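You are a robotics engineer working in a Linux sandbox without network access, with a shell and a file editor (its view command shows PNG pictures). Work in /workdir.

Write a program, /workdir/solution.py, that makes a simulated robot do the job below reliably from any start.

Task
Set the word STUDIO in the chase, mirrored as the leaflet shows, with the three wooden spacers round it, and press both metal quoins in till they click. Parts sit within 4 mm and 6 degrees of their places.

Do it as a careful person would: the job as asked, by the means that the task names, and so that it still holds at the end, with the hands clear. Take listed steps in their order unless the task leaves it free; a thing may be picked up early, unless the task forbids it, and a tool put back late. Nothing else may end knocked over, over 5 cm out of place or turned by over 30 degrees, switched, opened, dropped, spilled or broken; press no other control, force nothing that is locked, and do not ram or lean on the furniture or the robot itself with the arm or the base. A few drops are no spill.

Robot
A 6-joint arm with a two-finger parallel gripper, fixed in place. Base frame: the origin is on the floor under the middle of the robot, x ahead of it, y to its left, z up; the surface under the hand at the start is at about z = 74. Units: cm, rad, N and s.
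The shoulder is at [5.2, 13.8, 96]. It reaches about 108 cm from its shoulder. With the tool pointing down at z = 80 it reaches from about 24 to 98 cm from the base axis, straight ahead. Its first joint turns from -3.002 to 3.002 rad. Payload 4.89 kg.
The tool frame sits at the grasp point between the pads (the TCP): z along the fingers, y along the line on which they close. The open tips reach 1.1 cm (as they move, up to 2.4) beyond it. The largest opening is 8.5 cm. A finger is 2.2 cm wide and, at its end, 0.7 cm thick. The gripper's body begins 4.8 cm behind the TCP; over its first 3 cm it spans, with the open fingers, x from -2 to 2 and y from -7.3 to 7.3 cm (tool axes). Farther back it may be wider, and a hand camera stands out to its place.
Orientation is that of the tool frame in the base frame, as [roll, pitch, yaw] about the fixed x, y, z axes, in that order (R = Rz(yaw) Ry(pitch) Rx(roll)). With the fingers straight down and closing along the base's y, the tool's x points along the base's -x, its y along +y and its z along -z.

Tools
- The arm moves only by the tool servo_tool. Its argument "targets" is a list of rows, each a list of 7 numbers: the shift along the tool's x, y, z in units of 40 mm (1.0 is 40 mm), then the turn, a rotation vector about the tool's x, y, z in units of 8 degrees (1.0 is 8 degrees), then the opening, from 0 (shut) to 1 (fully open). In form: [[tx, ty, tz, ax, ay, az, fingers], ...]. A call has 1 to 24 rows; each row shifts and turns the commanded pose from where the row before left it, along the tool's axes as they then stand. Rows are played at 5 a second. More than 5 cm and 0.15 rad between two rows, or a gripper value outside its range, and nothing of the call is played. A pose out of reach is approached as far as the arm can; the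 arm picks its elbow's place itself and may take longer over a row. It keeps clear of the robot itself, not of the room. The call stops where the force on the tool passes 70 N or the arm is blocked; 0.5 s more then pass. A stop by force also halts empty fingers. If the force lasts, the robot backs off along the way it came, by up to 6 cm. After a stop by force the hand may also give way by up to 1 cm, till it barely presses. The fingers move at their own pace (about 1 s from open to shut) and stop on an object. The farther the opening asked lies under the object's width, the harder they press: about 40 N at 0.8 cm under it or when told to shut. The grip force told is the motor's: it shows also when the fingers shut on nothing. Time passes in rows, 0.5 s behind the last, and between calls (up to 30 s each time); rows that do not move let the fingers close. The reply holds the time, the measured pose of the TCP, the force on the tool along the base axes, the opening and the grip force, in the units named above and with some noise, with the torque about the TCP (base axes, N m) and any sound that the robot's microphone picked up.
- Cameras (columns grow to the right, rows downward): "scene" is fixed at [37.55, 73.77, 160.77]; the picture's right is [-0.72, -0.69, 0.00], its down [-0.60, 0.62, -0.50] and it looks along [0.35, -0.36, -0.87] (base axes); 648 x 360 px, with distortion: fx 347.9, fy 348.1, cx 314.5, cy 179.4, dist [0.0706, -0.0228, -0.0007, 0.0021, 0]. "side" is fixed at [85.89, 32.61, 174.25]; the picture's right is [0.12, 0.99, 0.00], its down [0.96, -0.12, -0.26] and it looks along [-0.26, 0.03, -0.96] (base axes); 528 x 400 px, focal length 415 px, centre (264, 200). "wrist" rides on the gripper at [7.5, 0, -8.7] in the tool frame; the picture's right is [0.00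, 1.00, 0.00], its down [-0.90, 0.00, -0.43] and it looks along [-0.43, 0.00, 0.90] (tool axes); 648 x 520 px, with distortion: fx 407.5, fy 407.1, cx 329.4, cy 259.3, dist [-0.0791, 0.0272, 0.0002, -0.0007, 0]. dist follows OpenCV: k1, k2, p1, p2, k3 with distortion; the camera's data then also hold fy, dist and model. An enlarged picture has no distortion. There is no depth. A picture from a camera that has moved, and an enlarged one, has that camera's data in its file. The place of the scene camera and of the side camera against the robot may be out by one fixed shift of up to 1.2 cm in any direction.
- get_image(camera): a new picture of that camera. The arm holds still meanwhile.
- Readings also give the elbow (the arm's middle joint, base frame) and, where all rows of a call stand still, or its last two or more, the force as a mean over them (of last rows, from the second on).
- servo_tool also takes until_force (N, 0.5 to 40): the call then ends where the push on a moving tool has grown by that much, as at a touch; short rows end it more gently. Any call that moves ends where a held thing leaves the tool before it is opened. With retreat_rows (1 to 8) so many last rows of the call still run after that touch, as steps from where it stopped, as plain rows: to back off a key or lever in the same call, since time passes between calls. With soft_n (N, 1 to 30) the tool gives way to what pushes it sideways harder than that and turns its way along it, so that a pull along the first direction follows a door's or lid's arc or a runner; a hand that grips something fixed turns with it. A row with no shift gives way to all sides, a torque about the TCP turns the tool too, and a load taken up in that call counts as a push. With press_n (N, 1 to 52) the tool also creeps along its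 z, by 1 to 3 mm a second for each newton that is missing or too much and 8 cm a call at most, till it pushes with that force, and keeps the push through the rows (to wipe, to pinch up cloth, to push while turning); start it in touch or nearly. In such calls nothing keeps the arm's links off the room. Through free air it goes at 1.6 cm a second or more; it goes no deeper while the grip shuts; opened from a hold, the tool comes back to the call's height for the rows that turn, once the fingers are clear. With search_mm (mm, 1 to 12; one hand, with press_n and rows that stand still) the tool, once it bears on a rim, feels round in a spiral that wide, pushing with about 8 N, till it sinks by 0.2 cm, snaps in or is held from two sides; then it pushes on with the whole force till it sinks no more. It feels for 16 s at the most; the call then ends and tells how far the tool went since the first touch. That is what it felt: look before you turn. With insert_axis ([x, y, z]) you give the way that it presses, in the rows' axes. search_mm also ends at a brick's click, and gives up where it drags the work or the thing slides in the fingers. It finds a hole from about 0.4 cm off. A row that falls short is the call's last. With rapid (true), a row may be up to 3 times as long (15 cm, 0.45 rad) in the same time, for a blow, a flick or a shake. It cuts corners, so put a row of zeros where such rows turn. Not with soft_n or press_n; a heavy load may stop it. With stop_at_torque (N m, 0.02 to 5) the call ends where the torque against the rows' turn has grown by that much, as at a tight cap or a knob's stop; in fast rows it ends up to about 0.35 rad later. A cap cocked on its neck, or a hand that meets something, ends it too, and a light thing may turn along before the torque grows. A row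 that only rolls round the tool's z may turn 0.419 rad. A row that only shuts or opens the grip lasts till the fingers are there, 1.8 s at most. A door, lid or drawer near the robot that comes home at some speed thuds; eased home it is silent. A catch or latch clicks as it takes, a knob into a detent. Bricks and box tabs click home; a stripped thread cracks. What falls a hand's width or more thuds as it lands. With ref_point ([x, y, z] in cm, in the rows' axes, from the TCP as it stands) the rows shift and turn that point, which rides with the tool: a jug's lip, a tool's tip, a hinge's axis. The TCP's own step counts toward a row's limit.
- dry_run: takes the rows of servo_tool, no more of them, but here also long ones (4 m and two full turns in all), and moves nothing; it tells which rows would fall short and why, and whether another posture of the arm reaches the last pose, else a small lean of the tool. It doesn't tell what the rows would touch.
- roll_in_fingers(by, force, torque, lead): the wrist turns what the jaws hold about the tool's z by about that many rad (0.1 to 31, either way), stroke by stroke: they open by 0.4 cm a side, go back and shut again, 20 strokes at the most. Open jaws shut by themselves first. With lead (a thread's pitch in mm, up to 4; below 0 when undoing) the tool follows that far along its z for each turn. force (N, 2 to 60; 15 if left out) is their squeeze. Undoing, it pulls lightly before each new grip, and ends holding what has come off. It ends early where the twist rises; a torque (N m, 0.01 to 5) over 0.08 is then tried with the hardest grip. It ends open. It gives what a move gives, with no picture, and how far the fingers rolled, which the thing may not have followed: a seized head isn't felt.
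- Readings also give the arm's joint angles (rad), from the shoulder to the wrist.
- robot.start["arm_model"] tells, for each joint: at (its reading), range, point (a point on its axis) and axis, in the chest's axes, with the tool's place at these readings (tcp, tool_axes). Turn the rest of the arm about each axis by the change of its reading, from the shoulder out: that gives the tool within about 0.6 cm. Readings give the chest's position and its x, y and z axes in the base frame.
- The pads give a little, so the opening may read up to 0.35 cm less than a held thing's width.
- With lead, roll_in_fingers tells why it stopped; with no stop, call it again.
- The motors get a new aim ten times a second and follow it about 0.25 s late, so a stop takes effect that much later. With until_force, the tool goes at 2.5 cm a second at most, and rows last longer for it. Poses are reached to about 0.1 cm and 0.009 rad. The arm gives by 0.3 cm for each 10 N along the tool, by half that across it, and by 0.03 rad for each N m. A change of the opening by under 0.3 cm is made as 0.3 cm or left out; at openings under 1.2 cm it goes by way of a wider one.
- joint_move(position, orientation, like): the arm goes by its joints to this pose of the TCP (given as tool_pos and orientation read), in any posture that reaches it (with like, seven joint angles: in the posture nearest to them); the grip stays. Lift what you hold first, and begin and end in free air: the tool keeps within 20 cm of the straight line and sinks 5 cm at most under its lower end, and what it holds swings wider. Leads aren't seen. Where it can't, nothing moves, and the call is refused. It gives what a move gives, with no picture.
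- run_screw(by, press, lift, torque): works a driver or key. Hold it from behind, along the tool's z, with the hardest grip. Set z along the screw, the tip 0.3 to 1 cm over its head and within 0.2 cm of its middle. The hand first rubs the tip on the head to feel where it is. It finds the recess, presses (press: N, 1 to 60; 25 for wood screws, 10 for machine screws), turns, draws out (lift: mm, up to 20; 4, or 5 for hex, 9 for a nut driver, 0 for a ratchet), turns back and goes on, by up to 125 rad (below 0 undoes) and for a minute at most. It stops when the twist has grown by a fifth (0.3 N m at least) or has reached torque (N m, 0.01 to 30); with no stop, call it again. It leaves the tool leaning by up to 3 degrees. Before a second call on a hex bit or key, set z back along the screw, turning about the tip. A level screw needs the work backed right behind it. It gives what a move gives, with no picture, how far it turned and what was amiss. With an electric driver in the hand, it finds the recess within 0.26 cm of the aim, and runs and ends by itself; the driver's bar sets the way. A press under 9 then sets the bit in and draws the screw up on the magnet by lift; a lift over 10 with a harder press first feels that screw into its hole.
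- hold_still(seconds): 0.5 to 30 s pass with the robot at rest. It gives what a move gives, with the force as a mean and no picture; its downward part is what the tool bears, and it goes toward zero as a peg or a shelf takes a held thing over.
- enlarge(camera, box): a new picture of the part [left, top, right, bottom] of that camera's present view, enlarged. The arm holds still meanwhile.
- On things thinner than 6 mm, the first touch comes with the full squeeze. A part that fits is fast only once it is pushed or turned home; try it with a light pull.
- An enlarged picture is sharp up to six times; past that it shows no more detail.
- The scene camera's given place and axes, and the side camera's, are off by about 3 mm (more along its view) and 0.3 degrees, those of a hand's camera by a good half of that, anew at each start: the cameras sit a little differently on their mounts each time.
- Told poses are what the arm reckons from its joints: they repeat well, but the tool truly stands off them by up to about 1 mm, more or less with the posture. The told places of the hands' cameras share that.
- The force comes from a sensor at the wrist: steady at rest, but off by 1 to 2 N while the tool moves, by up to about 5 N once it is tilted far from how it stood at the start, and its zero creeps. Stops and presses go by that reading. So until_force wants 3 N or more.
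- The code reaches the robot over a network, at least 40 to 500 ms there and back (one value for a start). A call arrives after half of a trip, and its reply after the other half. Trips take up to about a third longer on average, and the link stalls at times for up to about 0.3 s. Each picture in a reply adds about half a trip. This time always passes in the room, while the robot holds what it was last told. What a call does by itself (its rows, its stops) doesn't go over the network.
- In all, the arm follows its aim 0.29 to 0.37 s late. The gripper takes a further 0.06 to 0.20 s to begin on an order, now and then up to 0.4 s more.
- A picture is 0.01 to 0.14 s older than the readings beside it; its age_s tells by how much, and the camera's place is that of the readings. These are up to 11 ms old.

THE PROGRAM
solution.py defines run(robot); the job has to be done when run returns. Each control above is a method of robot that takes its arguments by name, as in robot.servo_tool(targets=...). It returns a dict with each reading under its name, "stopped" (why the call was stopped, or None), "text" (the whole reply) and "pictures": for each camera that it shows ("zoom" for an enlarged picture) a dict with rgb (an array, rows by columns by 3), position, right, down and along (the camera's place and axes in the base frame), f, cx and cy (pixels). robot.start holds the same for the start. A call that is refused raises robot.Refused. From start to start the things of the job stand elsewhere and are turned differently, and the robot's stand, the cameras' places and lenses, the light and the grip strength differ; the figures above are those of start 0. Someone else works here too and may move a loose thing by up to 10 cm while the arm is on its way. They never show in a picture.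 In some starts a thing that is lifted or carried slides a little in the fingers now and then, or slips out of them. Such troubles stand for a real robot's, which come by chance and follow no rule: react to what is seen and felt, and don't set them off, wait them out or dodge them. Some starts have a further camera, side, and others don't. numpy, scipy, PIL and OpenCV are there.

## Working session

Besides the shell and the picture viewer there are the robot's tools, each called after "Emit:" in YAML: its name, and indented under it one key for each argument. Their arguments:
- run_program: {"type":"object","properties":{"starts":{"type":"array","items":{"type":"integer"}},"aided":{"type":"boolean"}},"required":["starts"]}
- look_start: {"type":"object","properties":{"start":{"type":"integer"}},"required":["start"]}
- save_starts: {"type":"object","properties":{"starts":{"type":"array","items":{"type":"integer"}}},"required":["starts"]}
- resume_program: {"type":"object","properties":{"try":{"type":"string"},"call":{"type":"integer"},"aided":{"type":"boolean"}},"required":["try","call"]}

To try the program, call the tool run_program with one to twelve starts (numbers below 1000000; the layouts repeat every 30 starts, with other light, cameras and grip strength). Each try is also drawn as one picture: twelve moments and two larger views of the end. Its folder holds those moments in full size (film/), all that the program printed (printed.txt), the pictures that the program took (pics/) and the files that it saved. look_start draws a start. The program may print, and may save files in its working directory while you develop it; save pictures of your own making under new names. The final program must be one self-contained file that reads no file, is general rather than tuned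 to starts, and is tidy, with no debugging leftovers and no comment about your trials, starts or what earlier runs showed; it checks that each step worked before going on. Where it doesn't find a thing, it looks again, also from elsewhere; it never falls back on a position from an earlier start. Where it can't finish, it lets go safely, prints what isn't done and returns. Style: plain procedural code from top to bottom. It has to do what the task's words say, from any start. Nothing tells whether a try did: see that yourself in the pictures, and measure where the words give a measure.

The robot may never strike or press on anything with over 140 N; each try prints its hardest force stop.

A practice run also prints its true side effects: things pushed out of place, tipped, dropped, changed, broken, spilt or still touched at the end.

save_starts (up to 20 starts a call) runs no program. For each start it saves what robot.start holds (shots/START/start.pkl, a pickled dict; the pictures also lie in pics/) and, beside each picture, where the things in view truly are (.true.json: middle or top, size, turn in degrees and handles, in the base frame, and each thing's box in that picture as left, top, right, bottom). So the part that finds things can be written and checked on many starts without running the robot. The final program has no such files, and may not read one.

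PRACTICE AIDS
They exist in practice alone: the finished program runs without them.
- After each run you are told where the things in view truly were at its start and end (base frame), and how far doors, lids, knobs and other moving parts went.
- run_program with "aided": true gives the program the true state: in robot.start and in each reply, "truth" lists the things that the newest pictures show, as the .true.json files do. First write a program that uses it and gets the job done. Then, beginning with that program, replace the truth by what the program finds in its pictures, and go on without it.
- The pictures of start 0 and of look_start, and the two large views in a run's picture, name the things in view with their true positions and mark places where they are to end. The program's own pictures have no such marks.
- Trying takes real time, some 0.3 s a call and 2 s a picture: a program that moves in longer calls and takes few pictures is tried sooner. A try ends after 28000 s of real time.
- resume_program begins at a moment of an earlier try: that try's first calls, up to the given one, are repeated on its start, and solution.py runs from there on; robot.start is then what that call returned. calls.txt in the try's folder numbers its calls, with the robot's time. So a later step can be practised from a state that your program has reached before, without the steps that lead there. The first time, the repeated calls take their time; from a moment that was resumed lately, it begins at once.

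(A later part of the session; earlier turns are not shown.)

```bash
cd /workdir; ls; ls dev src runs | head -100; wc -l src/*.py; cat dev/mk.sh; cat src/p1_shapes.py
```

```text
dev
pics
runs
shots
solution.py
src
start0
trace.txt
v
dev:
bench.py
chase_rough.json
cv.py
edge.py
glyph_D.npy
glyph_I.npy
glyph_L.npy
glyph_N.npy
glyph_O.npy
glyph_S.npy
glyph_T.npy
glyph_U.npy
glyph_b.npy
lib.py
mk.sh
mont.py
plansim.py
pr.sh
show.py
slides.py
t1.py
t10.py
t11.py
t12.py
t13.py
t14.py
t15.py
t16.py
t17.py
t2.py
t3.py
t4.py
t5.py
t6.py
t7.py
t8.py
t9.py
tile.py
truth.py
x_base.py
x_collect.py
x_debug.py
x_head.py
x_mech.py

runs:
003_start8
004_start0
005_start0
006_start0
007_start0
007_start8
008_start8
009_start8
010_start1
010_start10
010_start13
010_start16
010_start19
010_start2
010_start23
010_start25
010_start27
010_start4
010_start5
010_start7
011_start8
012_start8
013_start0
013_start1
013_start10
013_start2
013_start3
013_start4
013_start5
013_start6
013_start7
013_start9

src:
p1_shapes.py
p2_arm.py
p3_cam.py
p4_chase.py
p5_find.py
p6_plan.py
p7_work.py
  263 src/p1_shapes.py
  129 src/p2_arm.py
  135 src/p3_cam.py
  104 src/p4_chase.py
  229 src/p5_find.py
  188 src/p6_plan.py
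  278 src/p7_work.py
 1326 total
#!/bin/sh
cd /workdir; cat src/p*.py dev/x_debug.py "$@" > solution.py; python3 -c "import solution"
"""Lock up the word STUDIO in a printer's chase, in the order that the leaflet shows.

Lengths are in cm and poses are 4x4 matrices. The chase's frame lies on its bed, in the middle of
the opening, with x to the right and y to the top of the leaflet's view from above. A part's frame
lies in its middle, with z up and, for a letter, y towards its head. All state is in the dict `job`.
"""
import itertools

import cv2
import numpy as np
from numpy.linalg import inv, norm
from scipy.spatial.transform import Rotation

# ---------------------------------------------------------------- the things

SIZE = {
    "wide bar": (20.6, 2.5, 1.9), "block": (2.5, 5.08, 1.9), "narrow bar": (20.6, 1.7, 1.9),
    "O": (3.6, 5.08, 2.33), "I": (1.4, 5.08, 2.33), "D": (3.4, 5.08, 2.33), "U": (3.3, 5.08, 2.33),
    "T": (3.1, 5.08, 2.33), "S": (3.1, 5.08, 2.33), "L": (2.8, 5.08, 2.33), "N": (3.5, 5.08, 2.33),
    "long quoin": (5.8, 1.7, 2.1), "short quoin": (4.4, 1.7, 2.1),
}
BARS = ("wide bar", "narrow bar")
QUOINS = ("long quoin", "short quoin")
# x, y and turn of each part in the chase, in the order of work
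SEAT = {
    "wide bar": (0, 3.46, 0), "block": (-9.085, -0.33, 0),
    "O": (-6.035, -0.33, 0), "I": (-3.535, -0.33, 0), "D": (-1.135, -0.33, 0),
    "U": (2.215, -0.33, 0), "T": (5.415, -0.33, 0), "S": (8.515, -0.33, 0),
    "narrow bar": (0, -3.79, 0), "long quoin": (0, -5.575, 0), "short quoin": (11.2, -0.4, 90),
}
# outlines of the raised, mirrored faces in 0.1 mm, with the ink on the left of each line
GLYPH = {
    "O": "0,228 -47,221 -88,198 -117,165 -139,123 -153,68 -158,0 -153,-68 -139,-123 -117,-165 -88,-198 "
         "-47,-221 0,-228 47,-221 88,-198 117,-165 139,-123 153,-68 158,0 153,68 139,123 117,165 88,198 47,221;"
         "0,159 41,147 72,113 89,63 94,0 89,-63 72,-113 41,-147 0,-159 -41,-147 -72,-113 -89,-63 -94,0 "
         "-89,63 -72,113 -41,147",
    "I": "-49,227 -49,-227 49,-227 49,227",
    "D": "10,227 -38,217 -75,196 -107,163 -127,128 -142,80 -148,0 -142,-80 -127,-128 -107,-163 -75,-196 "
         "-38,-217 10,-227 149,-227 149,227;"
         "12,156 81,156 81,-156 12,-156 -21,-144 -54,-114 -75,-60 -80,0 -75,60 -54,114 -21,144",
    "U": "-142,227 -142,-70 -138,-108 -126,-149 -104,-184 -74,-210 -37,-224 0,-227 37,-224 74,-210 104,-184 "
         "126,-149 138,-108 142,-70 142,227 76,227 76,-72 65,-113 42,-146 0,-157 -42,-146 -65,-113 -76,-72 -76,227",
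    "T": "-133,227 -133,157 -32,157 -32,-227 32,-227 32,157 133,157 133,227",
    "S": "-19,228 -60,220 -91,199 -113,167 -126,118 -66,106 -54,136 -32,160 4,164 38,156 57,128 56,91 43,68 "
         "15,53 -68,25 -107,-3 -128,-40 -135,-85 -130,-143 -104,-195 -47,-225 8,-227 45,-222 85,-203 116,-164 "
         "133,-107 74,-94 60,-130 36,-153 -4,-162 -49,-153 -73,-121 -71,-75 -43,-45 53,-12 91,13 115,54 121,114 "
         "108,169 81,203 40,222",
    "L": "54,227 54,-157 -117,-157 -117,-227 117,-227 117,227",
    "N": "-150,227 -150,-227 -63,-227 91,114 150,-215 150,227 68,227 -87,-112 -87,227",
}
RELIEF = 0.2
# colours as log(red / green) and log(green / blue), with the chase's bed as white
TINT = {"wide bar": (0.25, 0.18), "block": (0.25, 0.18), "narrow bar": (0.075, 0.16), "ink": (0.055, 0.03),
        "long quoin": (0.01, 0.01), "short quoin": (0.125, 0.5), **dict.fromkeys(GLYPH, (0.14, 0.25))}
PLATE = (-14.3, 16.0, -9.36, 7.6, -0.8, 0.0)
WALLS = ((-12.135, -10.335, -8.24, 6.51), (-10.335, 13.865, 4.71, 6.51), (12.065, 13.865, -8.24, 4.71),
         (-10.335, 12.065, -8.24, -6.44), (-10.335, -2.935, -6.44, -4.71), (2.935, 12.065, -6.44, -4.71),
         (10.335, 12.065, -4.71, -2.635), (10.335, 12.065, 1.835, 4.71))
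WALL_HEIGHT = 1.0
TABLE = 74.0
OPEN = 8.5
UP = np.array([0.0, 0.0, 1.0])


class Trouble(Exception):
    """A step did not go as planned."""


# ---------------------------------------------------------------- geometry

def pose(place=(0, 0, 0), x=0.0, y=0.0, z=0.0):
    """The pose at a place, turned by degrees about the fixed x, y and z axes."""
    T = np.eye(4)
    T[:3, :3] = Rotation.from_euler("xyz", [x, y, z], degrees=True).as_matrix()
    T[:3, 3] = place
    return T


def nudge(six):
    """The pose made of a shift and a rotation vector."""
    T = np.eye(4)
    T[:3, :3] = Rotation.from_rotvec(six[3:6]).as_matrix()
    T[:3, 3] = six[:3]
    return T


def shifted(T, by):
    moved = T.copy()
    moved[:3, 3] += by
    return moved


def apply(T, points):
    return np.asarray(points, float) @ T[:3, :3].T + T[:3, 3]


def unit(v):
    return v / norm(v, axis=-1, keepdims=True)


def heading_of(v):
    return np.degrees(np.arctan2(v[1], v[0]))


def apart(A, B):
    """Distance and angle in degrees between two poses."""
    cosine = (np.trace(A[:3, :3].T @ B[:3, :3]) - 1) / 2
    return norm(A[:3, 3] - B[:3, 3]), np.degrees(np.arccos(np.clip(cosine, -1, 1)))


def box(T, span):
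    """A box as its pose and half sizes, from its span (x0, x1, y0, y1, z0, z1) in the frame T."""
    ends = np.reshape(span, (3, 2)).astype(float)
    return shifted(T, T[:3, :3] @ ends.mean(1)), abs(ends[:, 1] - ends[:, 0]) / 2


def part_box(name, T):
    return T, np.array(SIZE[name]) / 2


def half_extent(name, T, axis):
    """How far a part at T reaches from its middle along an axis."""
    return abs(T[axis, :3]) @ SIZE[name] / 2


def corners(a_box):
    return apply(a_box[0], np.array(list(itertools.product((-1, 1), repeat=3))) * a_box[1])


def gaps(boxes, others):
    """The gap between each box and each other box along their best separating axis; below 0 they overlap."""
    A, a = (np.array(v)[:, None] for v in zip(*boxes))
    B, b = (np.array(v)[None] for v in zip(*others))
    U, V = np.broadcast_arrays(A[..., :3, :3].swapaxes(-1, -2), B[..., :3, :3].swapaxes(-1, -2))
    across = np.cross(U[:, :, :, None], V[:, :, None]).reshape(*U.shape[:2], 9, 3)
    axes = unit(np.concatenate([U, V, across + 1e-7], axis=2))
    span = abs(axes @ (A - B)[..., :3, 3:]) - abs(axes @ A[..., :3, :3]) @ a[..., None]
    return (span - abs(axes @ B[..., :3, :3]) @ b[..., None]).max(axis=(2, 3))


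def hidden(boxes, eye, points):
    """Which points a box hides from the eye."""
    if not boxes:
        return np.zeros(len(points), bool)
    T, half = (np.array(v) for v in zip(*boxes))
    start, ray = (points - T[:, None, :3, 3]) @ T[:, :3, :3], (eye - points) @ T[:, :3, :3] + 1e-9
    one, two = (0.01 - half[:, None] - start) / ray, (half[:, None] - 0.01 - start) / ray
    return (np.minimum(one, two).max(2).clip(0) < np.maximum(one, two).min(2).clip(None, 1)).any(0)


def loft(rings):
    """The faces of a solid made of level rectangles (x0, x1, y0, y1, z), anticlockwise from outside."""
    points = np.array([[(x0, y0, z), (x1, y0, z), (x1, y1, z), (x0, y1, z)] for x0, x1, y0, y1, z in rings], float)
    sides = [[low[i - 1], low[i], high[i], high[i - 1]] for low, high in zip(points, points[1:]) for i in range(4)]
    return np.array(sides + [points[0][::-1], points[-1]])


def normals(faces):
    return unit(np.cross(faces[:, 1] - faces[:, 0], faces[:, 2] - faces[:, 1]))


def part_faces(name):
    """A part's body, a hair smaller for its eased edges; a quoin tapers at its foot."""
    x, y, z = np.array(SIZE[name]) / 2 - 0.02
    if name in QUOINS:
        return loft([(0.23 - x, x - 0.23, 0.23 - y, y - 0.23, -z), (-x, x, -y, y, 0.5 - z), (-x, x, -y, y, z)])
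    return loft([(-x, x, -y, y, -z), (-x, x, -y, y, z - RELIEF * (name in GLYPH))])


def ink_loops(name):
    """The dark marks on top of a part: a letter's face or a quoin's slot."""
    x, _, z = np.array(SIZE[name]) / 2
    if name in QUOINS:
        return [np.array([(0.3 - x, 0.05, z), (0.3 - x, -0.05, z), (x - 0.3, -0.05, z), (x - 0.3, 0.05, z)])]
    loops = [np.array([p.split(",") for p in text.split()], float) for text in GLYPH.get(name, "").split(";") if text]
    return [np.c_[loop / 100, np.full(len(loop), z)] for loop in loops]


def edge_points(a, b, left, right, facing, spacing=0.2):
    """Points along an edge: place, direction, the normals of its two faces, and how squarely
    both have to face the eye for the edge to show within the outline."""
    count = int(round(norm(b - a) / spacing))
    return [np.r_[a + (b - a) * (i + 1) / (count + 1), unit(b - a), left, right, facing] for i in range(count)]


def solid_edges(faces, spacing):
    rows, met = [], {}
    for face, normal in zip(faces, normals(faces)):
        for a, b in zip(face, np.roll(face, -1, 0)):
            met[(*a, *b)] = normal
            if (*b, *a) in met:
                rows += edge_points(a, b, normal, met[(*b, *a)], 0, spacing)
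    return rows


def part_edges(name):
    rows = solid_edges(FACES[name], 0.2)
    for loop in INK[name]:
        for a, b in zip(loop, np.roll(loop, -1, 0)):
            if name in QUOINS:
                rows += edge_points(a, b, UP, UP, 0.45)
            else:
                side = unit(np.cross(b - a, UP))
                rows += edge_points(a, b, UP, side, 1) + edge_points(a - RELIEF * UP, b - RELIEF * UP, -UP, side, 1)
    return np.array(rows)


def chase_edges():
    rows = [row for row in solid_edges(loft([PLATE[:5], PLATE[:4] + (0,)]), 0.4) if row[2] > -0.1]
    for wall in WALLS:
        rings = [(*wall, 0), (*wall, WALL_HEIGHT - 0.09), (*np.add(wall, (0.09, -0.09) * 2), WALL_HEIGHT)]
        rows += [row for row in solid_edges(loft(rings), 0.4) if row[2] > 0.8]
    return np.array(rows)


def part_skin(name):
    """Points all over a part: place, normal and tint."""
    rows = []
    for face, normal in zip(FACES[name], normals(FACES[name])):
        one, two = face[1] - face[0], face[3] - face[0]
        shares = [np.linspace(0.15, norm(side) - 0.15, int(norm(side) / 0.3)) / norm(side) for side in (one, two)]
        for a, b in itertools.product(*shares):
            point = face[0] + a * one + b * two
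            loops = INK[name] if name in GLYPH and normal[2] > 0.9 else ()
            depths = [cv2.pointPolygonTest(loop[:, :2].astype(np.float32), point[:2].tolist(), True) for loop in loops]
            inked = sum(depth > 0 for depth in depths) % 2
            if all(abs(depth) > 0.08 for depth in depths):
                rows.append(np.r_[point + inked * RELIEF * UP, normal, TINT["ink" if inked else name]])
    return np.array(rows)


def twins(name):
    """The turns after which a part looks and fits the same."""
    if name in ("O", "I") + QUOINS:
        return [pose(), pose(z=180)]
    return [pose()] if name in GLYPH else [pose(), pose(z=180), pose(x=180), pose(y=180)]


def rests(name):
    """The ways a part can lie that differ, the usual one first."""
    if name in QUOINS:
        return [RESTS[i] for i in (1, 0, 3, 4)]
    return RESTS if name in GLYPH else [RESTS[i] for i in (0, 1, 4)][:2 if name in BARS else 3]


def rest_of(T):
    """The way of lying flat that is nearest to a pose."""
    return max(RESTS, key=lambda rest: T[2, :3] @ rest[2, :3])


FACES = {name: part_faces(name) for name in SIZE}
INK = {name: ink_loops(name) for name in SIZE}
EDGES = {name: part_edges(name) for name in SIZE}
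SKIN = {name: part_skin(name) for name in SIZE}
CHASE_EDGES = chase_edges()
# the turns that bring each face of a part to the top
RESTS = [pose(), pose(x=90), pose(x=-90), pose(x=180), pose(y=90), pose(y=-90)]
# the leaflet's sheet, in a frame on the table under the middle of its front edge
SHEET = pose((0, 0, 0.55), x=60.2)
SHEET_SPAN = (-21, 21, 0, 29.7)
SHEET_EDGES = np.array(solid_edges(apply(SHEET, loft([SHEET_SPAN + (-0.05,), SHEET_SPAN + (0,)])), 1.0))
```

```bash
cd /workdir; cat src/p2_arm.py src/p3_cam.py
```

```text
# ---------------------------------------------------------------- the arm and the hand

ARM_LENGTH, ARM_OFFSET, WRIST_OFFSET, HAND_LENGTH = 81.7, 13.4, 10.0, 24.2
ROLL_LIMIT = 3.0


def tip_reach(width):
    """How far the finger tips stand beyond the TCP at an opening."""
    return np.sqrt(5.6 ** 2 - (width / 2 - 0.65) ** 2) - 3.2


def facing_down(place, heading, lean=0.0):
    """A tool pose with the camera's side towards the heading; a lean above 0 lifts that side."""
    return pose(place, x=180, z=heading) @ pose(y=lean)


def wrist_axes(job, place, along):
    """For a TCP and tool direction: the wrist's middle, the elbow's axis and the axis of the middle wrist joint."""
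    wrist = place - HAND_LENGTH * along
    out = (wrist - job["shoulder"])[:2]
    swing = np.arctan2(out[1], out[0]) - np.arcsin(min(1.0, ARM_OFFSET / norm(out)))
    side = np.array([-np.sin(swing), np.cos(swing), 0])
    return wrist, side, unit(np.cross(along, side))


def wrist_roll(job, T):
    ahead = wrist_axes(job, T[:3, 3], T[:3, 2])[2]
    return np.arctan2(ahead @ T[:3, 1], -ahead @ T[:3, 0])


def in_reach(job, T, margin=1.0):
    """Whether the arm gets to a pose in its usual posture; a margin of 1 leaves room for small moves round it."""
    wrist, side, ahead = wrist_axes(job, T[:3, 3], T[:3, 2])
    stretch = norm(wrist - WRIST_OFFSET * ahead - ARM_OFFSET * side - job["shoulder"])
    return (16 + 2 * margin < stretch < ARM_LENGTH - 0.4 - 0.8 * margin
            and norm((wrist - job["shoulder"])[:2]) > 25 + 2 * margin
            and abs(T[:3, 2] @ side) < 0.88 - 0.04 * margin and abs(wrist_roll(job, T)) < ROLL_LIMIT - 0.08 * margin)


def finger_boxes(T, width):
    """Tip, blade and linkage of one finger, then of the other."""
    end, y = tip_reach(width), width / 2
    spans = ((-1.1, 1.1, y, y + 0.65, end - 0.6, end), (-1.1, 1.1, y, y + 1.2, end - 3.8, end - 0.6),
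             (-2, 2, y, max(y + 3.1, 6.4), -8, end - 3.8))
    return [box(T, np.multiply(span, (1, 1, side, side, 1, 1))) for side in (1, -1) for span in spans]


def body_boxes(job, T):
    """The gripper's body, what is mounted on it, and the wrist."""
    wrist, side, ahead = wrist_axes(job, T[:3, 3], T[:3, 2])
    frame = np.eye(4)
    frame[:3] = np.c_[ahead, side, np.cross(ahead, side), wrist]
    return [box(T, (-2, 2, -4.3, 4.3, -8, -4.8)), box(T, (-4, 4, -4, 4, -30, -8)),
            box(T, (-5.6, -3, -1.6, 1.6, -11.5, -6.8)), box(T, (3, 10, -1.5, 1.5, -12.5, -8)),
            box(frame, (-15, 0, -5, 6, -5, 5)), box(frame, (-15, -5, -20, 0, -5, 5))]


def read(job, reply):
    """Keep the readings of a reply."""
    job["tool"] = pose(reply["tool_pos"], *np.degrees(reply["orientation"]))
    job["width"] = reply["grip_width"]
    job["force"] = np.array(reply.get("mean force", reply["wrist_force"]))
    job["clicked"] |= any(word in str(reply.get("heard")) for word in ("click", "snap"))


def way(job, start, goal, step):
    """Poses from start to goal along a straight line, rolling the wrist the way that its joint allows."""
    roll, last_roll = wrist_roll(job, start), wrist_roll(job, goal)
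    count = max(1, int(np.ceil(max(apart(start, goal)[0] / step, abs(last_roll - roll) / 0.13))))
    while True:
        poses = [start]
        for share in np.arange(1, count) / count:
            T = (1 - share) * start + share * goal
            along = unit(T[:3, 2])
            ahead = wrist_axes(job, T[:3, 3], along)[2]
            T[:3, :3] = np.c_[-ahead, np.cross(ahead, along), along]
            poses.append(T @ pose(z=np.degrees(roll + share * (last_roll - roll))))
        poses.append(goal)
        if max(apart(a, b)[1] for a, b in zip(poses, poses[1:])) < 8 or count > 90:
            return poses[1:]
        count += 1 + count // 6


def play(job, poses, **options):
    """Send the tool through the poses. Returns why it stopped early, or None."""
    for first in range(0, len(poses), 24):
        chain = [job["aim"]] + poses[first:first + 24]
        rows = []
        for a, b in zip(chain, chain[1:]):
            step = inv(a) @ b
            turn = Rotation.from_matrix(step[:3, :3]).as_rotvec(degrees=True)
            rows.append([*(step[:3, 3] / 4).tolist(), *(turn / 8).tolist(), float(job["opening"] / OPEN)])
        reply = job["robot"].servo_tool(targets=rows, **options)
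        read(job, reply)
        off, turned = apart(job["tool"], chain[-1])
        led = reply["stopped"] or "soft_n" in options or "press_n" in options
        astray = (off > 0.2 or turned > 1.0) and norm(job["force"]) < 5
        job["aim"] = job["tool"] if led or astray else chain[-1]
        if reply["stopped"]:
            return reply["stopped"]
    return None


def move(job, goal, step=3.0, **options):
    """Go to a pose in a straight line. Returns why the tool stopped early, or None."""
    return play(job, way(job, job["aim"], goal, step), **options)


def feel(job, by, force=4.0, step=0.12):
    """Shift the tool slowly. Returns whether it met something."""
    return bool(move(job, shifted(job["aim"], by), step, until_force=force))


def settle(job, goal):
    """Go to a pose near by and take out what the joints leave over."""
    move(job, goal, 1.0)
    for _ in range(3):
        off, turned = apart(job["tool"], goal)
        if off < 0.06 and turned < 0.35:
            break
        error = inv(job["tool"]) @ goal
        move(job, job["aim"] @ nudge(0.7 * np.r_[error[:3, 3], Rotation.from_matrix(error[:3, :3]).as_rotvec()]))


def set_fingers(job, width):
    job["opening"] = float(np.clip(width, 0, OPEN))
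    play(job, [job["aim"]] * 2)


# ---------------------------------------------------------------- pictures

def as_view(picture):
    eye = np.eye(4)
    eye[:3] = np.c_[picture["right"], picture["down"], picture["along"], picture["position"]]
    return {"rgb": np.asarray(picture["rgb"]), "told": eye, "eye": eye, "blind": [],
            "focal": np.array([picture["f"], picture.get("fy", picture["f"])]),
            "centre": np.array([picture["cx"], picture["cy"]]) - 0.5, "dist": picture.get("dist", np.zeros(5))}


def snap(job):
    """A picture from the wrist camera, with its corrected pose and the fingers that stand in it."""
    view = as_view(job["robot"].get_image(camera="wrist")["pictures"]["wrist"])
    view["eye"] = view["told"] @ job["mount"]
    view["blind"] = [(T, half + 0.08) for T, half in finger_boxes(job["tool"], job["width"])]
    return develop(view)


def project(view, points, eye=None):
    eye = view["eye"] if eye is None else eye
    local = (points - eye[:3, 3]) @ eye[:3, :3]
    depth = np.maximum(local[..., 2], 0.1)
    x, y = local[..., 0] / depth, local[..., 1] / depth
    k1, k2, p1, p2, k3 = view["dist"]
    r2 = np.minimum(x * x + y * y, 1.5)
    scale = 1 + r2 * (k1 + r2 * (k2 + r2 * k3)) + 2 * (p1 * y + p2 * x).clip(-0.02, 0.02)
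    return np.stack([x * scale + p2 * r2, y * scale + p1 * r2], -1) * view["focal"] + view["centre"]


def scale_at(view, point):
    """Pixels per cm."""
    return view["focal"][0] / norm(point - view["eye"][:3, 3])


def in_frame(view, pixels, margin):
    height, width = view["rgb"].shape[:2]
    return ((pixels > margin) & (pixels < (width - margin, height - margin - 18))).all(-1)


def sample(image, pixels):
    pixels = np.clip(pixels, -9, 9999).astype(np.float32)
    return cv2.remap(image, pixels[..., 0], pixels[..., 1], cv2.INTER_LINEAR, borderMode=cv2.BORDER_REPLICATE)


def level_grid(middle, reach, cell):
    """Points on a level square round a point; rows run along x and columns along y."""
    steps = np.arange(-int(reach / cell), int(reach / cell) + 1) * cell
    return np.stack(np.meshgrid(steps, steps, [0.0], indexing="ij"), -1)[:, :, 0] + middle


def develop(view):
    """Add the pictures that edges and colours are read from."""
    red, green, blue = np.log(view["rgb"].astype(np.float32) + 25).transpose(2, 0, 1)
    tones = np.dstack([(red + green + blue) / 3, 1.5 * (red - green), 1.5 * (green - blue)])
    view["tones"] = cv2.GaussianBlur(tones, (0, 0), 0.7)
    view["tint"] = -np.diff(np.log(cv2.GaussianBlur(view["rgb"].astype(np.float32), (0, 0), 0.8) + 10), axis=2)
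    return view


def find_edges(view, pixels, across, radius):
    """For each pixel, the offset along `across` to the likeliest edge within the radius, and its strength."""
    steps = np.arange(-radius - 1.5, radius + 1.6, 0.5)
    line = pixels[:, None] + steps[:, None] * across[:, None]
    along = across[:, None, ::-1] * (1, -1)
    profile = np.mean([sample(view["tones"], line + k * along) for k in (-2, -1, 0, 1, 2)], axis=0)
    slope = norm(profile[:, 4:] - profile[:, :-4], axis=2)
    before, here, after, steps = slope[:, :-2], slope[:, 1:-1], slope[:, 2:], steps[3:-3]
    merit = (here >= before) * (here > after) * here * np.exp(-(steps / radius) ** 2)
    best = np.arange(len(pixels)), merit.argmax(1)
    bend = np.minimum(before[best] - 2 * here[best] + after[best], -1e-6)
    fraction = np.clip(0.25 * (before[best] - after[best]) / bend, -0.25, 0.25)
    return steps[best[1]] + fraction, here[best] * (merit[best] > 0)


def visible_edges(view, edges, T, screens, eye):
    """The edge points of a thing at T that the view shows: their own places, their pixels and their normals."""
    to_eye = unit(apply(inv(T), eye[:3, 3]) - edges[:, :3])
    left, right = (to_eye * edges[:, 6:9]).sum(1), (to_eye * edges[:, 9:12]).sum(1)
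    edges = edges[(left * right < 0) | (np.minimum(left, right) > edges[:, 12])]
    points = apply(T, edges[:, :3])
    pixels = project(view, points, eye)
    along = unit(project(view, apply(T, edges[:, :3] + 0.01 * edges[:, 3:6]), eye) - pixels + 1e-9)
    seen = in_frame(view, pixels, 6) & ~hidden(screens, eye[:3, 3], points)
    return edges[seen, :3], pixels[seen], along[seen, ::-1] * (1, -1)


def fit_edges(views, edges, T, freedom, radii, screens=(), axes=None, mount_freedom=None):
    """Move a thing from T till its edges lie on those in the views.

    freedom tells how far it may shift along and turn about the given axes (the base's if none).
    With mount_freedom the camera's place on the hand is fitted as well.
    Returns the pose, the share of its edges that the pictures bear out, and the camera's correction.
    """
    pivot = pose(T[:3, 3])
    if axes is not None:
        pivot[:3, :3] = axes[:3, :3]
    local = inv(pivot) @ T
    spread = np.r_[freedom, np.zeros(6) if mount_freedom is None else mount_freedom]
    basis = np.diag(spread)[spread > 0]
    x = np.zeros(len(basis))

    def unpack(values):
        twelve = values @ basis
        return pivot @ nudge(twelve[:6]) @ local, nudge(twelve[6:])

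    def misfit(values, matches):
        thing, mount = unpack(values)
        return np.concatenate([((project(view, apply(thing, points), view["eye"] @ mount) - found) * across).sum(1)
                               for view, points, found, across, _ in matches])

    support = 0.0
    for radius in radii:
        thing, mount = unpack(x)
        matches = []
        for view in views:
            points, pixels, across = visible_edges(view, edges, thing, [*view["blind"], *screens], view["eye"] @ mount)
            if len(points):
                offset, strength = find_edges(view, pixels, across, radius)
                matches.append((view, points, pixels + offset[:, None] * across, across, strength))
        if sum(len(match[1]) for match in matches) < 12:
            return T, 0.0, np.eye(4)
        clarity = np.clip((np.concatenate([match[4] for match in matches]) - 0.025) / 0.08, 0, 1)
        error = misfit(x, matches)
        slopes = np.stack([(misfit(x + 1e-3 * e, matches) - error) / 1e-3 for e in np.eye(len(x))], 1)
        step = np.zeros(len(x))
        for _ in range(6):
            weight = 0.3 * clarity / (1 + ((error + slopes @ step) / (0.3 * radius)) ** 2)
            step = np.linalg.solve(slopes.T @ (slopes * weight[:, None]) + np.eye(len(x)),
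                                   -slopes.T @ (weight * error) - x)
        x = x + step
        support = float(np.mean(clarity * np.exp(-((error + slopes @ step) / (0.6 * radius)) ** 2)))
    thing, mount = unpack(x)
    return thing, support, mount
```

```bash
cd /workdir; cat src/p4_chase.py src/p5_find.py
```

```text
# ---------------------------------------------------------------- finding the chase

def spot_chase(job, view):
    """The chase's rough pose from its dark frame on the bright plate, and how well that pattern shows."""
    cell, eye = 0.35, view["eye"]
    height = job["table"] + 1.5
    grid = level_grid(eye[:3, 3] + eye[:3, 2] * (height - eye[2, 3]) / eye[2, 2], 60, cell)
    pixels = project(view, grid)
    grey = np.log(sample(view["rgb"], pixels).mean(2, dtype=np.float32) + 10)
    contrast = np.clip(grey - cv2.blur(grey, (21, 21)), -0.25, 0.25) * sample(clear_pixels(view), pixels)
    patch = level_grid(np.zeros(3), 19, cell)
    best = (-1.0, None)
    for turn in range(0, 360, 3):
        x, y, _ = np.moveaxis(apply(pose(z=-turn), patch), -1, 0)
        plate, *walls = [(x > r[0]) & (x < r[1]) & (y > r[2]) & (y < r[3]) for r in (PLATE,) + WALLS]
        dark = np.any(walls, axis=0)
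        pattern = (plate & ~dark) / (plate & ~dark).sum() - dark / dark.sum()
        match = cv2.filter2D(contrast, -1, pattern.astype(np.float32), borderType=cv2.BORDER_CONSTANT)
        if match.max() > best[0]:
            place = grid[np.unravel_index(match.argmax(), match.shape)]
            best = (match.max(), pose((place[0], place[1], job["table"] - PLATE[4]), z=turn))
    return best[1], best[0]


def outline_mask(view, boxes, grow):
    """The pixels that the boxes cover, grown by a margin."""
    mask = np.zeros(view["rgb"].shape[:2], np.uint8)
    for a_box in boxes:
        ends = corners(a_box)
        points = np.vstack([ends, (ends[:, None] + ends).reshape(-1, 3) / 2])
        points = points[(points - view["eye"][:3, 3]) @ view["eye"][:3, 2] > 1]
        if len(points) > 2:
            cv2.fillConvexPoly(mask, cv2.convexHull(project(view, points).round().astype(np.int32)), 1)
    return cv2.dilate(mask, np.ones((2 * grow + 1,) * 2, np.uint8)) > 0


def clear_pixels(view):
    """1 where the picture shows the room, 0 on the fingers and along the border."""
    clear = np.zeros(view["rgb"].shape[:2], np.float32)
    clear[2:-20, 2:-2] = 1
    return clear * ~outline_mask(view, view["blind"], 3)


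def camera_pose(job, point, distance, heading, slant):
    """The tool pose from which the camera sees a point clear of the fingers, slant degrees off the vertical."""
    T = facing_down(point, heading, 14 - slant)
    return T @ pose(-job["camera"][:3, 3] - distance * pose(y=-14)[:3, 2])


def look_from_above(job, point, distance=44.0):
    """A picture of a place on the table, taken from above the height of everything on it."""
    out = point[:2] - job["shoulder"][:2]
    heading = np.degrees(np.arctan2(out[1], out[0])) + 180
    for slant in (14, 5, 22, -5, 30, -15, 38, 46):
        T = camera_pose(job, point, distance / np.cos(np.radians(slant)), heading, slant)
        if in_reach(job, T):
            travel(job, T, OPEN)
            return snap(job)
    return None


def find_chase(job):
    """Find the chase in the scene picture and confirm it from the wrist, else search the table for it."""
    guess = spot_chase(job, as_view(job["robot"].start["pictures"]["scene"]))[0][:3, 3]
    sweep = [apply(pose(job["shoulder"] * (1, 1, 0), z=turn), (out, 0, job["table"]))
             for out in (60, 80, 42) for turn in (20, 0, 40, -20, 60, -40)]
    for point in [guess] + sweep:
        for _ in range(2):
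            view = look_from_above(job, point)
            if view is None:
                break
            rough, match = spot_chase(job, view)
            if match < 0.12:
                break
            T, support, _ = fit_edges([view], CHASE_EDGES, rough, (1, 1, 0.3, 0, 0, 0.05), (6, 4, 3, 2))
            if support > 0.4 and norm(T[:2, 3] - point[:2]) < 8:
                bed = project(view, apply(T, level_grid(np.zeros(3), 4, 0.5)))
                job["chase"], job["white"] = T, np.median(sample(view["tint"], bed), axis=(0, 1))
                return
            point = rough[:3, 3]
    raise Trouble("the chase was not found")


def measure_chase(job):
    """Touch the bed for its height, then fit the chase and the camera's mounting to views from three sides."""
    chase = job["chase"]
    travel(job, chase @ facing_down((0, 0, tip_reach(0) + 4), -90), 0)
    move(job, shifted(job["aim"], -3 * UP))
    if feel(job, -2 * UP) and abs(job["tool"][2, 3] - tip_reach(0) - chase[2, 3]) < 0.8:
        chase[2, 3] = job["tool"][2, 3] - tip_reach(0)
        job["table"] = chase[2, 3] + PLATE[4]
    views = []
    for x, heading, distance, slant in ((-3, 180, 21, 16), (0, -90, 27, 25), (0, -90, 19, 10), (4, 0, 21, 16)):
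        T = chase @ camera_pose(job, (x, -1, 0), distance, heading, slant)
        if in_reach(job, T):
            travel(job, T, OPEN)
            views.append(snap(job))
    chase, support, mount = fit_edges(views, CHASE_EDGES, chase, (1, 1, 0, 0, 0, 0.03), (10, 8, 6, 4, 3, 2, 1.5),
                                      mount_freedom=(0.1, 0.1, 0.15, 0.002, 0.002, 0.002))
    if support < 0.3:
        raise Trouble("the chase could not be measured")
    job["chase"], job["mount"] = chase, job["mount"] @ mount


# ---------------------------------------------------------------- finding the leaflet and the parts

SEED_HEIGHT = 1.4  # a seed is a point this far above the ground, round which a part is looked for
SURE = 0.5  # the score from which a fit counts


def spot_leaflet(job, views):
    """The leaflet's pose, from where a sheet of its size covers the most paper, and how well its edges show."""
    ahead = (job["chase"][:3, 3] + 15 * job["chase"][:3, 1]) * (1, 1, 0) + job["table"] * UP
    places = level_grid(ahead, 45, 2.0).reshape(-1, 1, 3)
    inner = [(x, y, 0) for x in np.linspace(-19, 19, 7) for y in np.linspace(2, 27.7, 4)]
    outer = [(x, y, 0) for x in (-23, 23) for y in (2, 9, 16, 23)] + [(x, -1, 2) for x in np.linspace(-19, 19, 8)]
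    points = apply(SHEET, inner + outer)
    signs = np.r_[np.ones(len(inner)), -np.ones(len(outer))]
    papers = []
    for view in views:
        neutral = (view["tint"] - job["white"]).sum(2) > -0.06
        light = view["tones"][..., 0] > np.median(view["tones"][..., 0][~neutral]) - 0.2
        shown = clear_pixels(view) * ~outline_mask(view, [box(job["chase"], PLATE)], 4)
        papers.append(cv2.blur((((neutral & light) - 0.4) * shown).astype(np.float32), (7, 7)) * clear_pixels(view))
    best = (-np.inf, None)
    for turn in range(-48, 49, 6):
        T = job["chase"] @ pose(z=turn)
        cloud = places + points @ T[:3, :3].T
        match = sum(sample(paper, project(view, cloud)) for view, paper in zip(views, papers)) @ signs
        if match.max() > best[0]:
            best = (match.max(), shifted(T, places[match.argmax(), 0] - T[:3, 3]))
    return fit_edges(views, SHEET_EDGES, best[1], (2, 2, 0, 0, 0, 0.1), (16, 12, 8, 6, 4, 3))[:2]


def warm_patches(job, view, covers):
    """The middles of the patches of a part's size that are warmer in colour than the table and not covered."""
    cell, eye = 0.2, view["eye"]
    grid = level_grid(np.r_[eye[:2, 3], job["table"] + SEED_HEIGHT], 1.3 * (eye[2, 3] - job["table"]) + 6, cell)
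    pixels = project(view, grid)
    warmth = cv2.blur(sample((view["tint"] - job["white"]).sum(2), pixels), (3, 3))
    masks = clear_pixels(view), outline_mask(view, covers, 3), outline_mask(view, [box(job["chase"], PLATE)], 3)
    framed, covered, on_chase = (sample(mask.astype(np.float32), pixels) > 0.5 for mask in masks)
    framed[[0, -1]] = framed[:, [0, -1]] = False
    shown = framed & ~covered
    ground = (warmth < -0.04) | on_chase
    disc = cv2.getStructuringElement(cv2.MORPH_ELLIPSE, (5, 5))
    middles = []
    for mask in (warmth > 0.16, (warmth > -0.06) & ~on_chase):
        mask = cv2.morphologyEx((mask & shown).astype(np.uint8), cv2.MORPH_CLOSE, disc)
        count, labels, stats, _ = cv2.connectedComponentsWithStats(cv2.morphologyEx(mask, cv2.MORPH_OPEN, disc))
        for label in range(1, count):
            if not 3 < stats[label, cv2.CC_STAT_AREA] * cell ** 2 < 110:
                continue
            patch = labels == label
            rim = (cv2.dilate(patch.astype(np.uint8), np.ones((11, 11), np.uint8)) > 0) & ~patch
            middle = grid[patch].mean(0)
            whole = framed[rim].mean() > 0.93 and (ground | ~shown)[rim].mean() > 0.4
            if whole and all(norm(middle - other) > 1 for other in middles):
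                middles.append(middle)
    return middles


def edge_field(view):
    """For each pixel, the direction of its edge as a complex number with twice the angle, fading with contrast."""
    if "field" not in view:
        slope = cv2.Sobel(view["tones"], -1, 1, 0) + 1j * cv2.Sobel(view["tones"], -1, 0, 1)
        field = (slope ** 2).sum(2) / ((abs(slope) ** 2).sum(2) + 0.15 ** 2) * clear_pixels(view)
        view["field"] = np.dstack([field.real, field.imag]).astype(np.float32)
    return view["field"]


def rough_poses(view, seed, guesses):
    """For each guess of a part and the way it lies: the match, name and pose that suit the edges at a seed best,
    and the same for the opposite turn."""
    eye, middle = view["eye"], project(view, seed)
    cell = 0.16 * scale_at(view, seed)
    field = cv2.GaussianBlur(edge_field(view), (0, 0), 0.56 * cell)
    field = (sample(field, level_grid(np.zeros(3), 100, 1)[..., :2] * cell + middle) @ (1, 1j)).ravel()
    shifts = level_grid(np.zeros(3), 9, 1)[..., :2].reshape(-1, 2).astype(int)
    to_table = inv(project(view, seed + np.eye(3)[:2]) - middle) * cell
    found = []
    for name, rest in guesses:
        place = seed + (half_extent(name, rest, 2) - SEED_HEIGHT) * UP
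        fits = []
        for turn in range(0, 180, 2) if name in BARS else range(0, 360, 6):
            T = pose(place, z=turn) @ rest
            _, pixels, across = visible_edges(view, EDGES[name][::2], T, [], eye)
            cells = ((pixels - middle) / cell).round().clip(-90, 90).astype(int) + 100
            values = field[(shifts @ (201, 1))[:, None] + cells @ (201, 1)]
            match = (values @ (across @ (1, -1j)) ** 2).real / (len(cells) + 12)
            fits.append((match.max(), name, shifted(T, np.r_[shifts[match.argmax()] @ to_table, 0])))
        best = int(np.argmax([fit[0] for fit in fits]))
        found += [fits[best]] + ([] if name in BARS else [fits[best - len(fits) // 2]])
    return found


def colour_match(job, views, name, T):
    """How much of a part's upper side is in sight and has the part's colours, from 0 to 1."""
    skin = SKIN[name][SKIN[name][:, 3:6] @ T[2, :3] > 0.55]
    points = apply(T, skin[:, :3])
    match, count = np.zeros((2, len(skin)))
    for view in views:
        pixels = project(view, points)
        seen = in_frame(view, pixels, 2) & ~hidden(view["blind"] + fixtures(job, name), view["eye"][:3, 3], points)
        tint, own = sample(view["tint"], pixels[None])[0] - job["white"], skin[:, 6:]
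        depth = np.clip((tint * own).sum(1) / (own * own).sum(1), 0.4, 2.0)
        match += seen * np.exp(-(norm(tint - depth[:, None] * own, axis=1) / 0.06) ** 2)
        count += seen
    return float(np.mean(match / np.maximum(count, 1)))


def fit_part(job, views, name, T):
    """Refine a part's pose, flat on the table or, given several views, anywhere. Returns score, name and pose."""
    views = [view for view in views if in_frame(view, project(view, T[:3, 3]), 10)][:3]
    if not views:
        return 0.0, name, T
    radii = 1.2 + scale_at(views[0], T[:3, 3]) * np.array([0.4, 0.3, 0.22, 0.12, 0.06])
    screens = fixtures(job, name)
    rest = rest_of(T)
    flat = pose((*T[:2, 3], job["table"] + half_extent(name, rest, 2)), z=heading_of(T @ rest[0])) @ rest
    flat, support, _ = fit_edges(views, EDGES[name], flat, (0.5, 0.5, 0, 0, 0, 0.1), radii[2:], screens)
    fits = [(flat, support)]
    if len(views) > 1 and support < 0.8:
        for some, steps in ((views[:1], radii[1:4]), (views, radii)):
            T, support, _ = fit_edges(some, EDGES[name], T, (0.5, 0.5, 0.5, 0.15, 0.15, 0.1), steps, screens)
        fits.append((T, support - 0.08))
    best = (0.0, name, T)
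    for T, support in fits:
        if gaps([part_box(name, T)], screens + [table_box(job)]).min() > -0.3:
            best = max(best, (support * np.sqrt(colour_match(job, views, name, T)), name, T), key=lambda fit: fit[0])
    return best


def identify(job, views, seeds, guesses, count):
    """The likeliest parts at the seeds, each as score, name and pose."""
    rough = [fit for seed in seeds for fit in rough_poses(views[0], seed, guesses)]
    rough = sorted(rough, key=lambda fit: -fit[0])[:5 * count]
    rough.sort(key=lambda fit: -fit[0] * (0.3 + colour_match(job, views[:1], *fit[1:])))
    return [fit_part(job, views, name, T) for _, name, T in rough[:count]]


def note_parts(job, fits):
    """Keep the best fit of each part, if it is good and its place is not taken. Returns the parts kept."""
    placed = {}
    for score, name, T in sorted(fits, key=lambda fit: -fit[0]):
        taken = [part_box(*item) for item in placed.items()] + [table_box(job)]
        if score > SURE and name not in placed and gaps([part_box(name, T)], taken).min() > -0.4:
            placed[name] = T
    job["parts"].update(placed)
    return placed


def spot_parts(job, views, wanted=None):
    """Fits for the patches in the views that no other known part accounts for."""
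    covers = leaflet_boxes(job) + [part_box(name, job["parts"][name]) for name in job["done"]]
    loose = [name for name in SIZE if name not in job["done"] and name != job["held"]]
    guesses = [(name, rest) for name in loose for rest in rests(name)[:None if name == wanted else 1]]
    settled = [T[:2, 3] for name, T in job["parts"].items() if name != wanted]
    fits = []
    for index, view in enumerate(views):
        for seed in warm_patches(job, view, covers + held_boxes(job, job["tool"])):
            if all(norm(seed[:2] - place) > 0.9 for place in settled):
                fits += identify(job, views[index:] + views[:index], [seed], guesses, 6)
                settled += [T[:2, 3] for score, _, T in fits if score > 0.75]
    return fits


def survey(job, distance, spread):
    """Pictures of the table all round the chase. Notes where the leaflet stands."""
    spots = spread * np.array([(-26, -5, 0), (-26, 18, 0), (0, 14, 0), (26, 18, 0), (26, -5, 0), (0, -7, 0)])
    views = [view for view in (look_from_above(job, spot, distance) for spot in apply(job["chase"], spots)) if view]
    leaflet, support = spot_leaflet(job, views)
    if support > 0.3:
        job["leaflet"] = leaflet
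    return views


def look_twice(job, point, distance):
    """Near pictures of a place from two sides."""
    options = [(cost, camera_pose(job, point, distance + more, heading, slant)) for heading in range(0, 360, 30)
               for cost, more, slant in ((0, 0, 21), (70, 0, 3), (90, 3, 33), (140, 10, 8), (160, 14, 28), (220, 18, 45))]
    views = []
    for _ in range(2):
        roll = wrist_roll(job, job["aim"])
        for _, tool in sorted(options, key=lambda option: option[0] + 40 * abs(wrist_roll(job, option[1]) - roll)):
            ray = unit((tool @ job["camera"])[:3, 3] - point)
            if all(ray @ unit(view["eye"][:3, 3] - point) < 0.92 for view in views) and room(job, [tool], OPEN) > 1.5:
                travel(job, tool, OPEN)
                views.append(snap(job))
                break
    return views


def rummage(job, name, near):
    """Fits for a part that may lie any way up, on or against other things, near a place."""
    views = look_twice(job, near, 33 if name in BARS else 25)
    slope = 5 if name in BARS else 24
    tilts = (pose(), pose(x=24), pose(x=-24), pose(y=slope), pose(y=-slope))
    seeds = level_grid(np.r_[near[:2], job["table"] + SEED_HEIGHT], 5.2, 2.6).reshape(-1, 3)
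    for seed in seeds:
        column = seed + np.arange(0.2 - SEED_HEIGHT, 2, 0.2)[:, None] * UP
        seed[2] += 0.2 * hidden(obstacles(job, name), seed + 4 * UP, column).sum()
    guesses = [(name, tilt @ rest) for rest in rests(name) for tilt in tilts]
    return identify(job, views, seeds, guesses, 40) if views else []


def search(job, name, near):
    """Look for a part round the place where it was last, then all over the table."""
    if near is not None:
        views = look_twice(job, near, 42)
        if name in note_parts(job, spot_parts(job, views, name)) or note_parts(job, rummage(job, name, near)):
            return
    for distance, spread in ((44, 1.5), (52, 0.8)):
        if name in note_parts(job, spot_parts(job, survey(job, distance, spread), name)):
            return
    raise Trouble("it was not found")


def locate(job, name):
    """The pose of a part, confirmed by near pictures."""
    near = None
    for _ in range(4):
        if name not in job["parts"]:
            search(job, name, near)
        near = job["parts"][name][:3, 3]
        views = look_twice(job, near, 31 if name in BARS else 21)
        before = job["parts"].pop(name)
        found = note_parts(job, [fit_part(job, views, name, before)] + spot_parts(job, views, name))
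        if name in found and apart(found[name], before)[0] < 2.5:
            return found[name]
    raise Trouble("it could not be made out")
```

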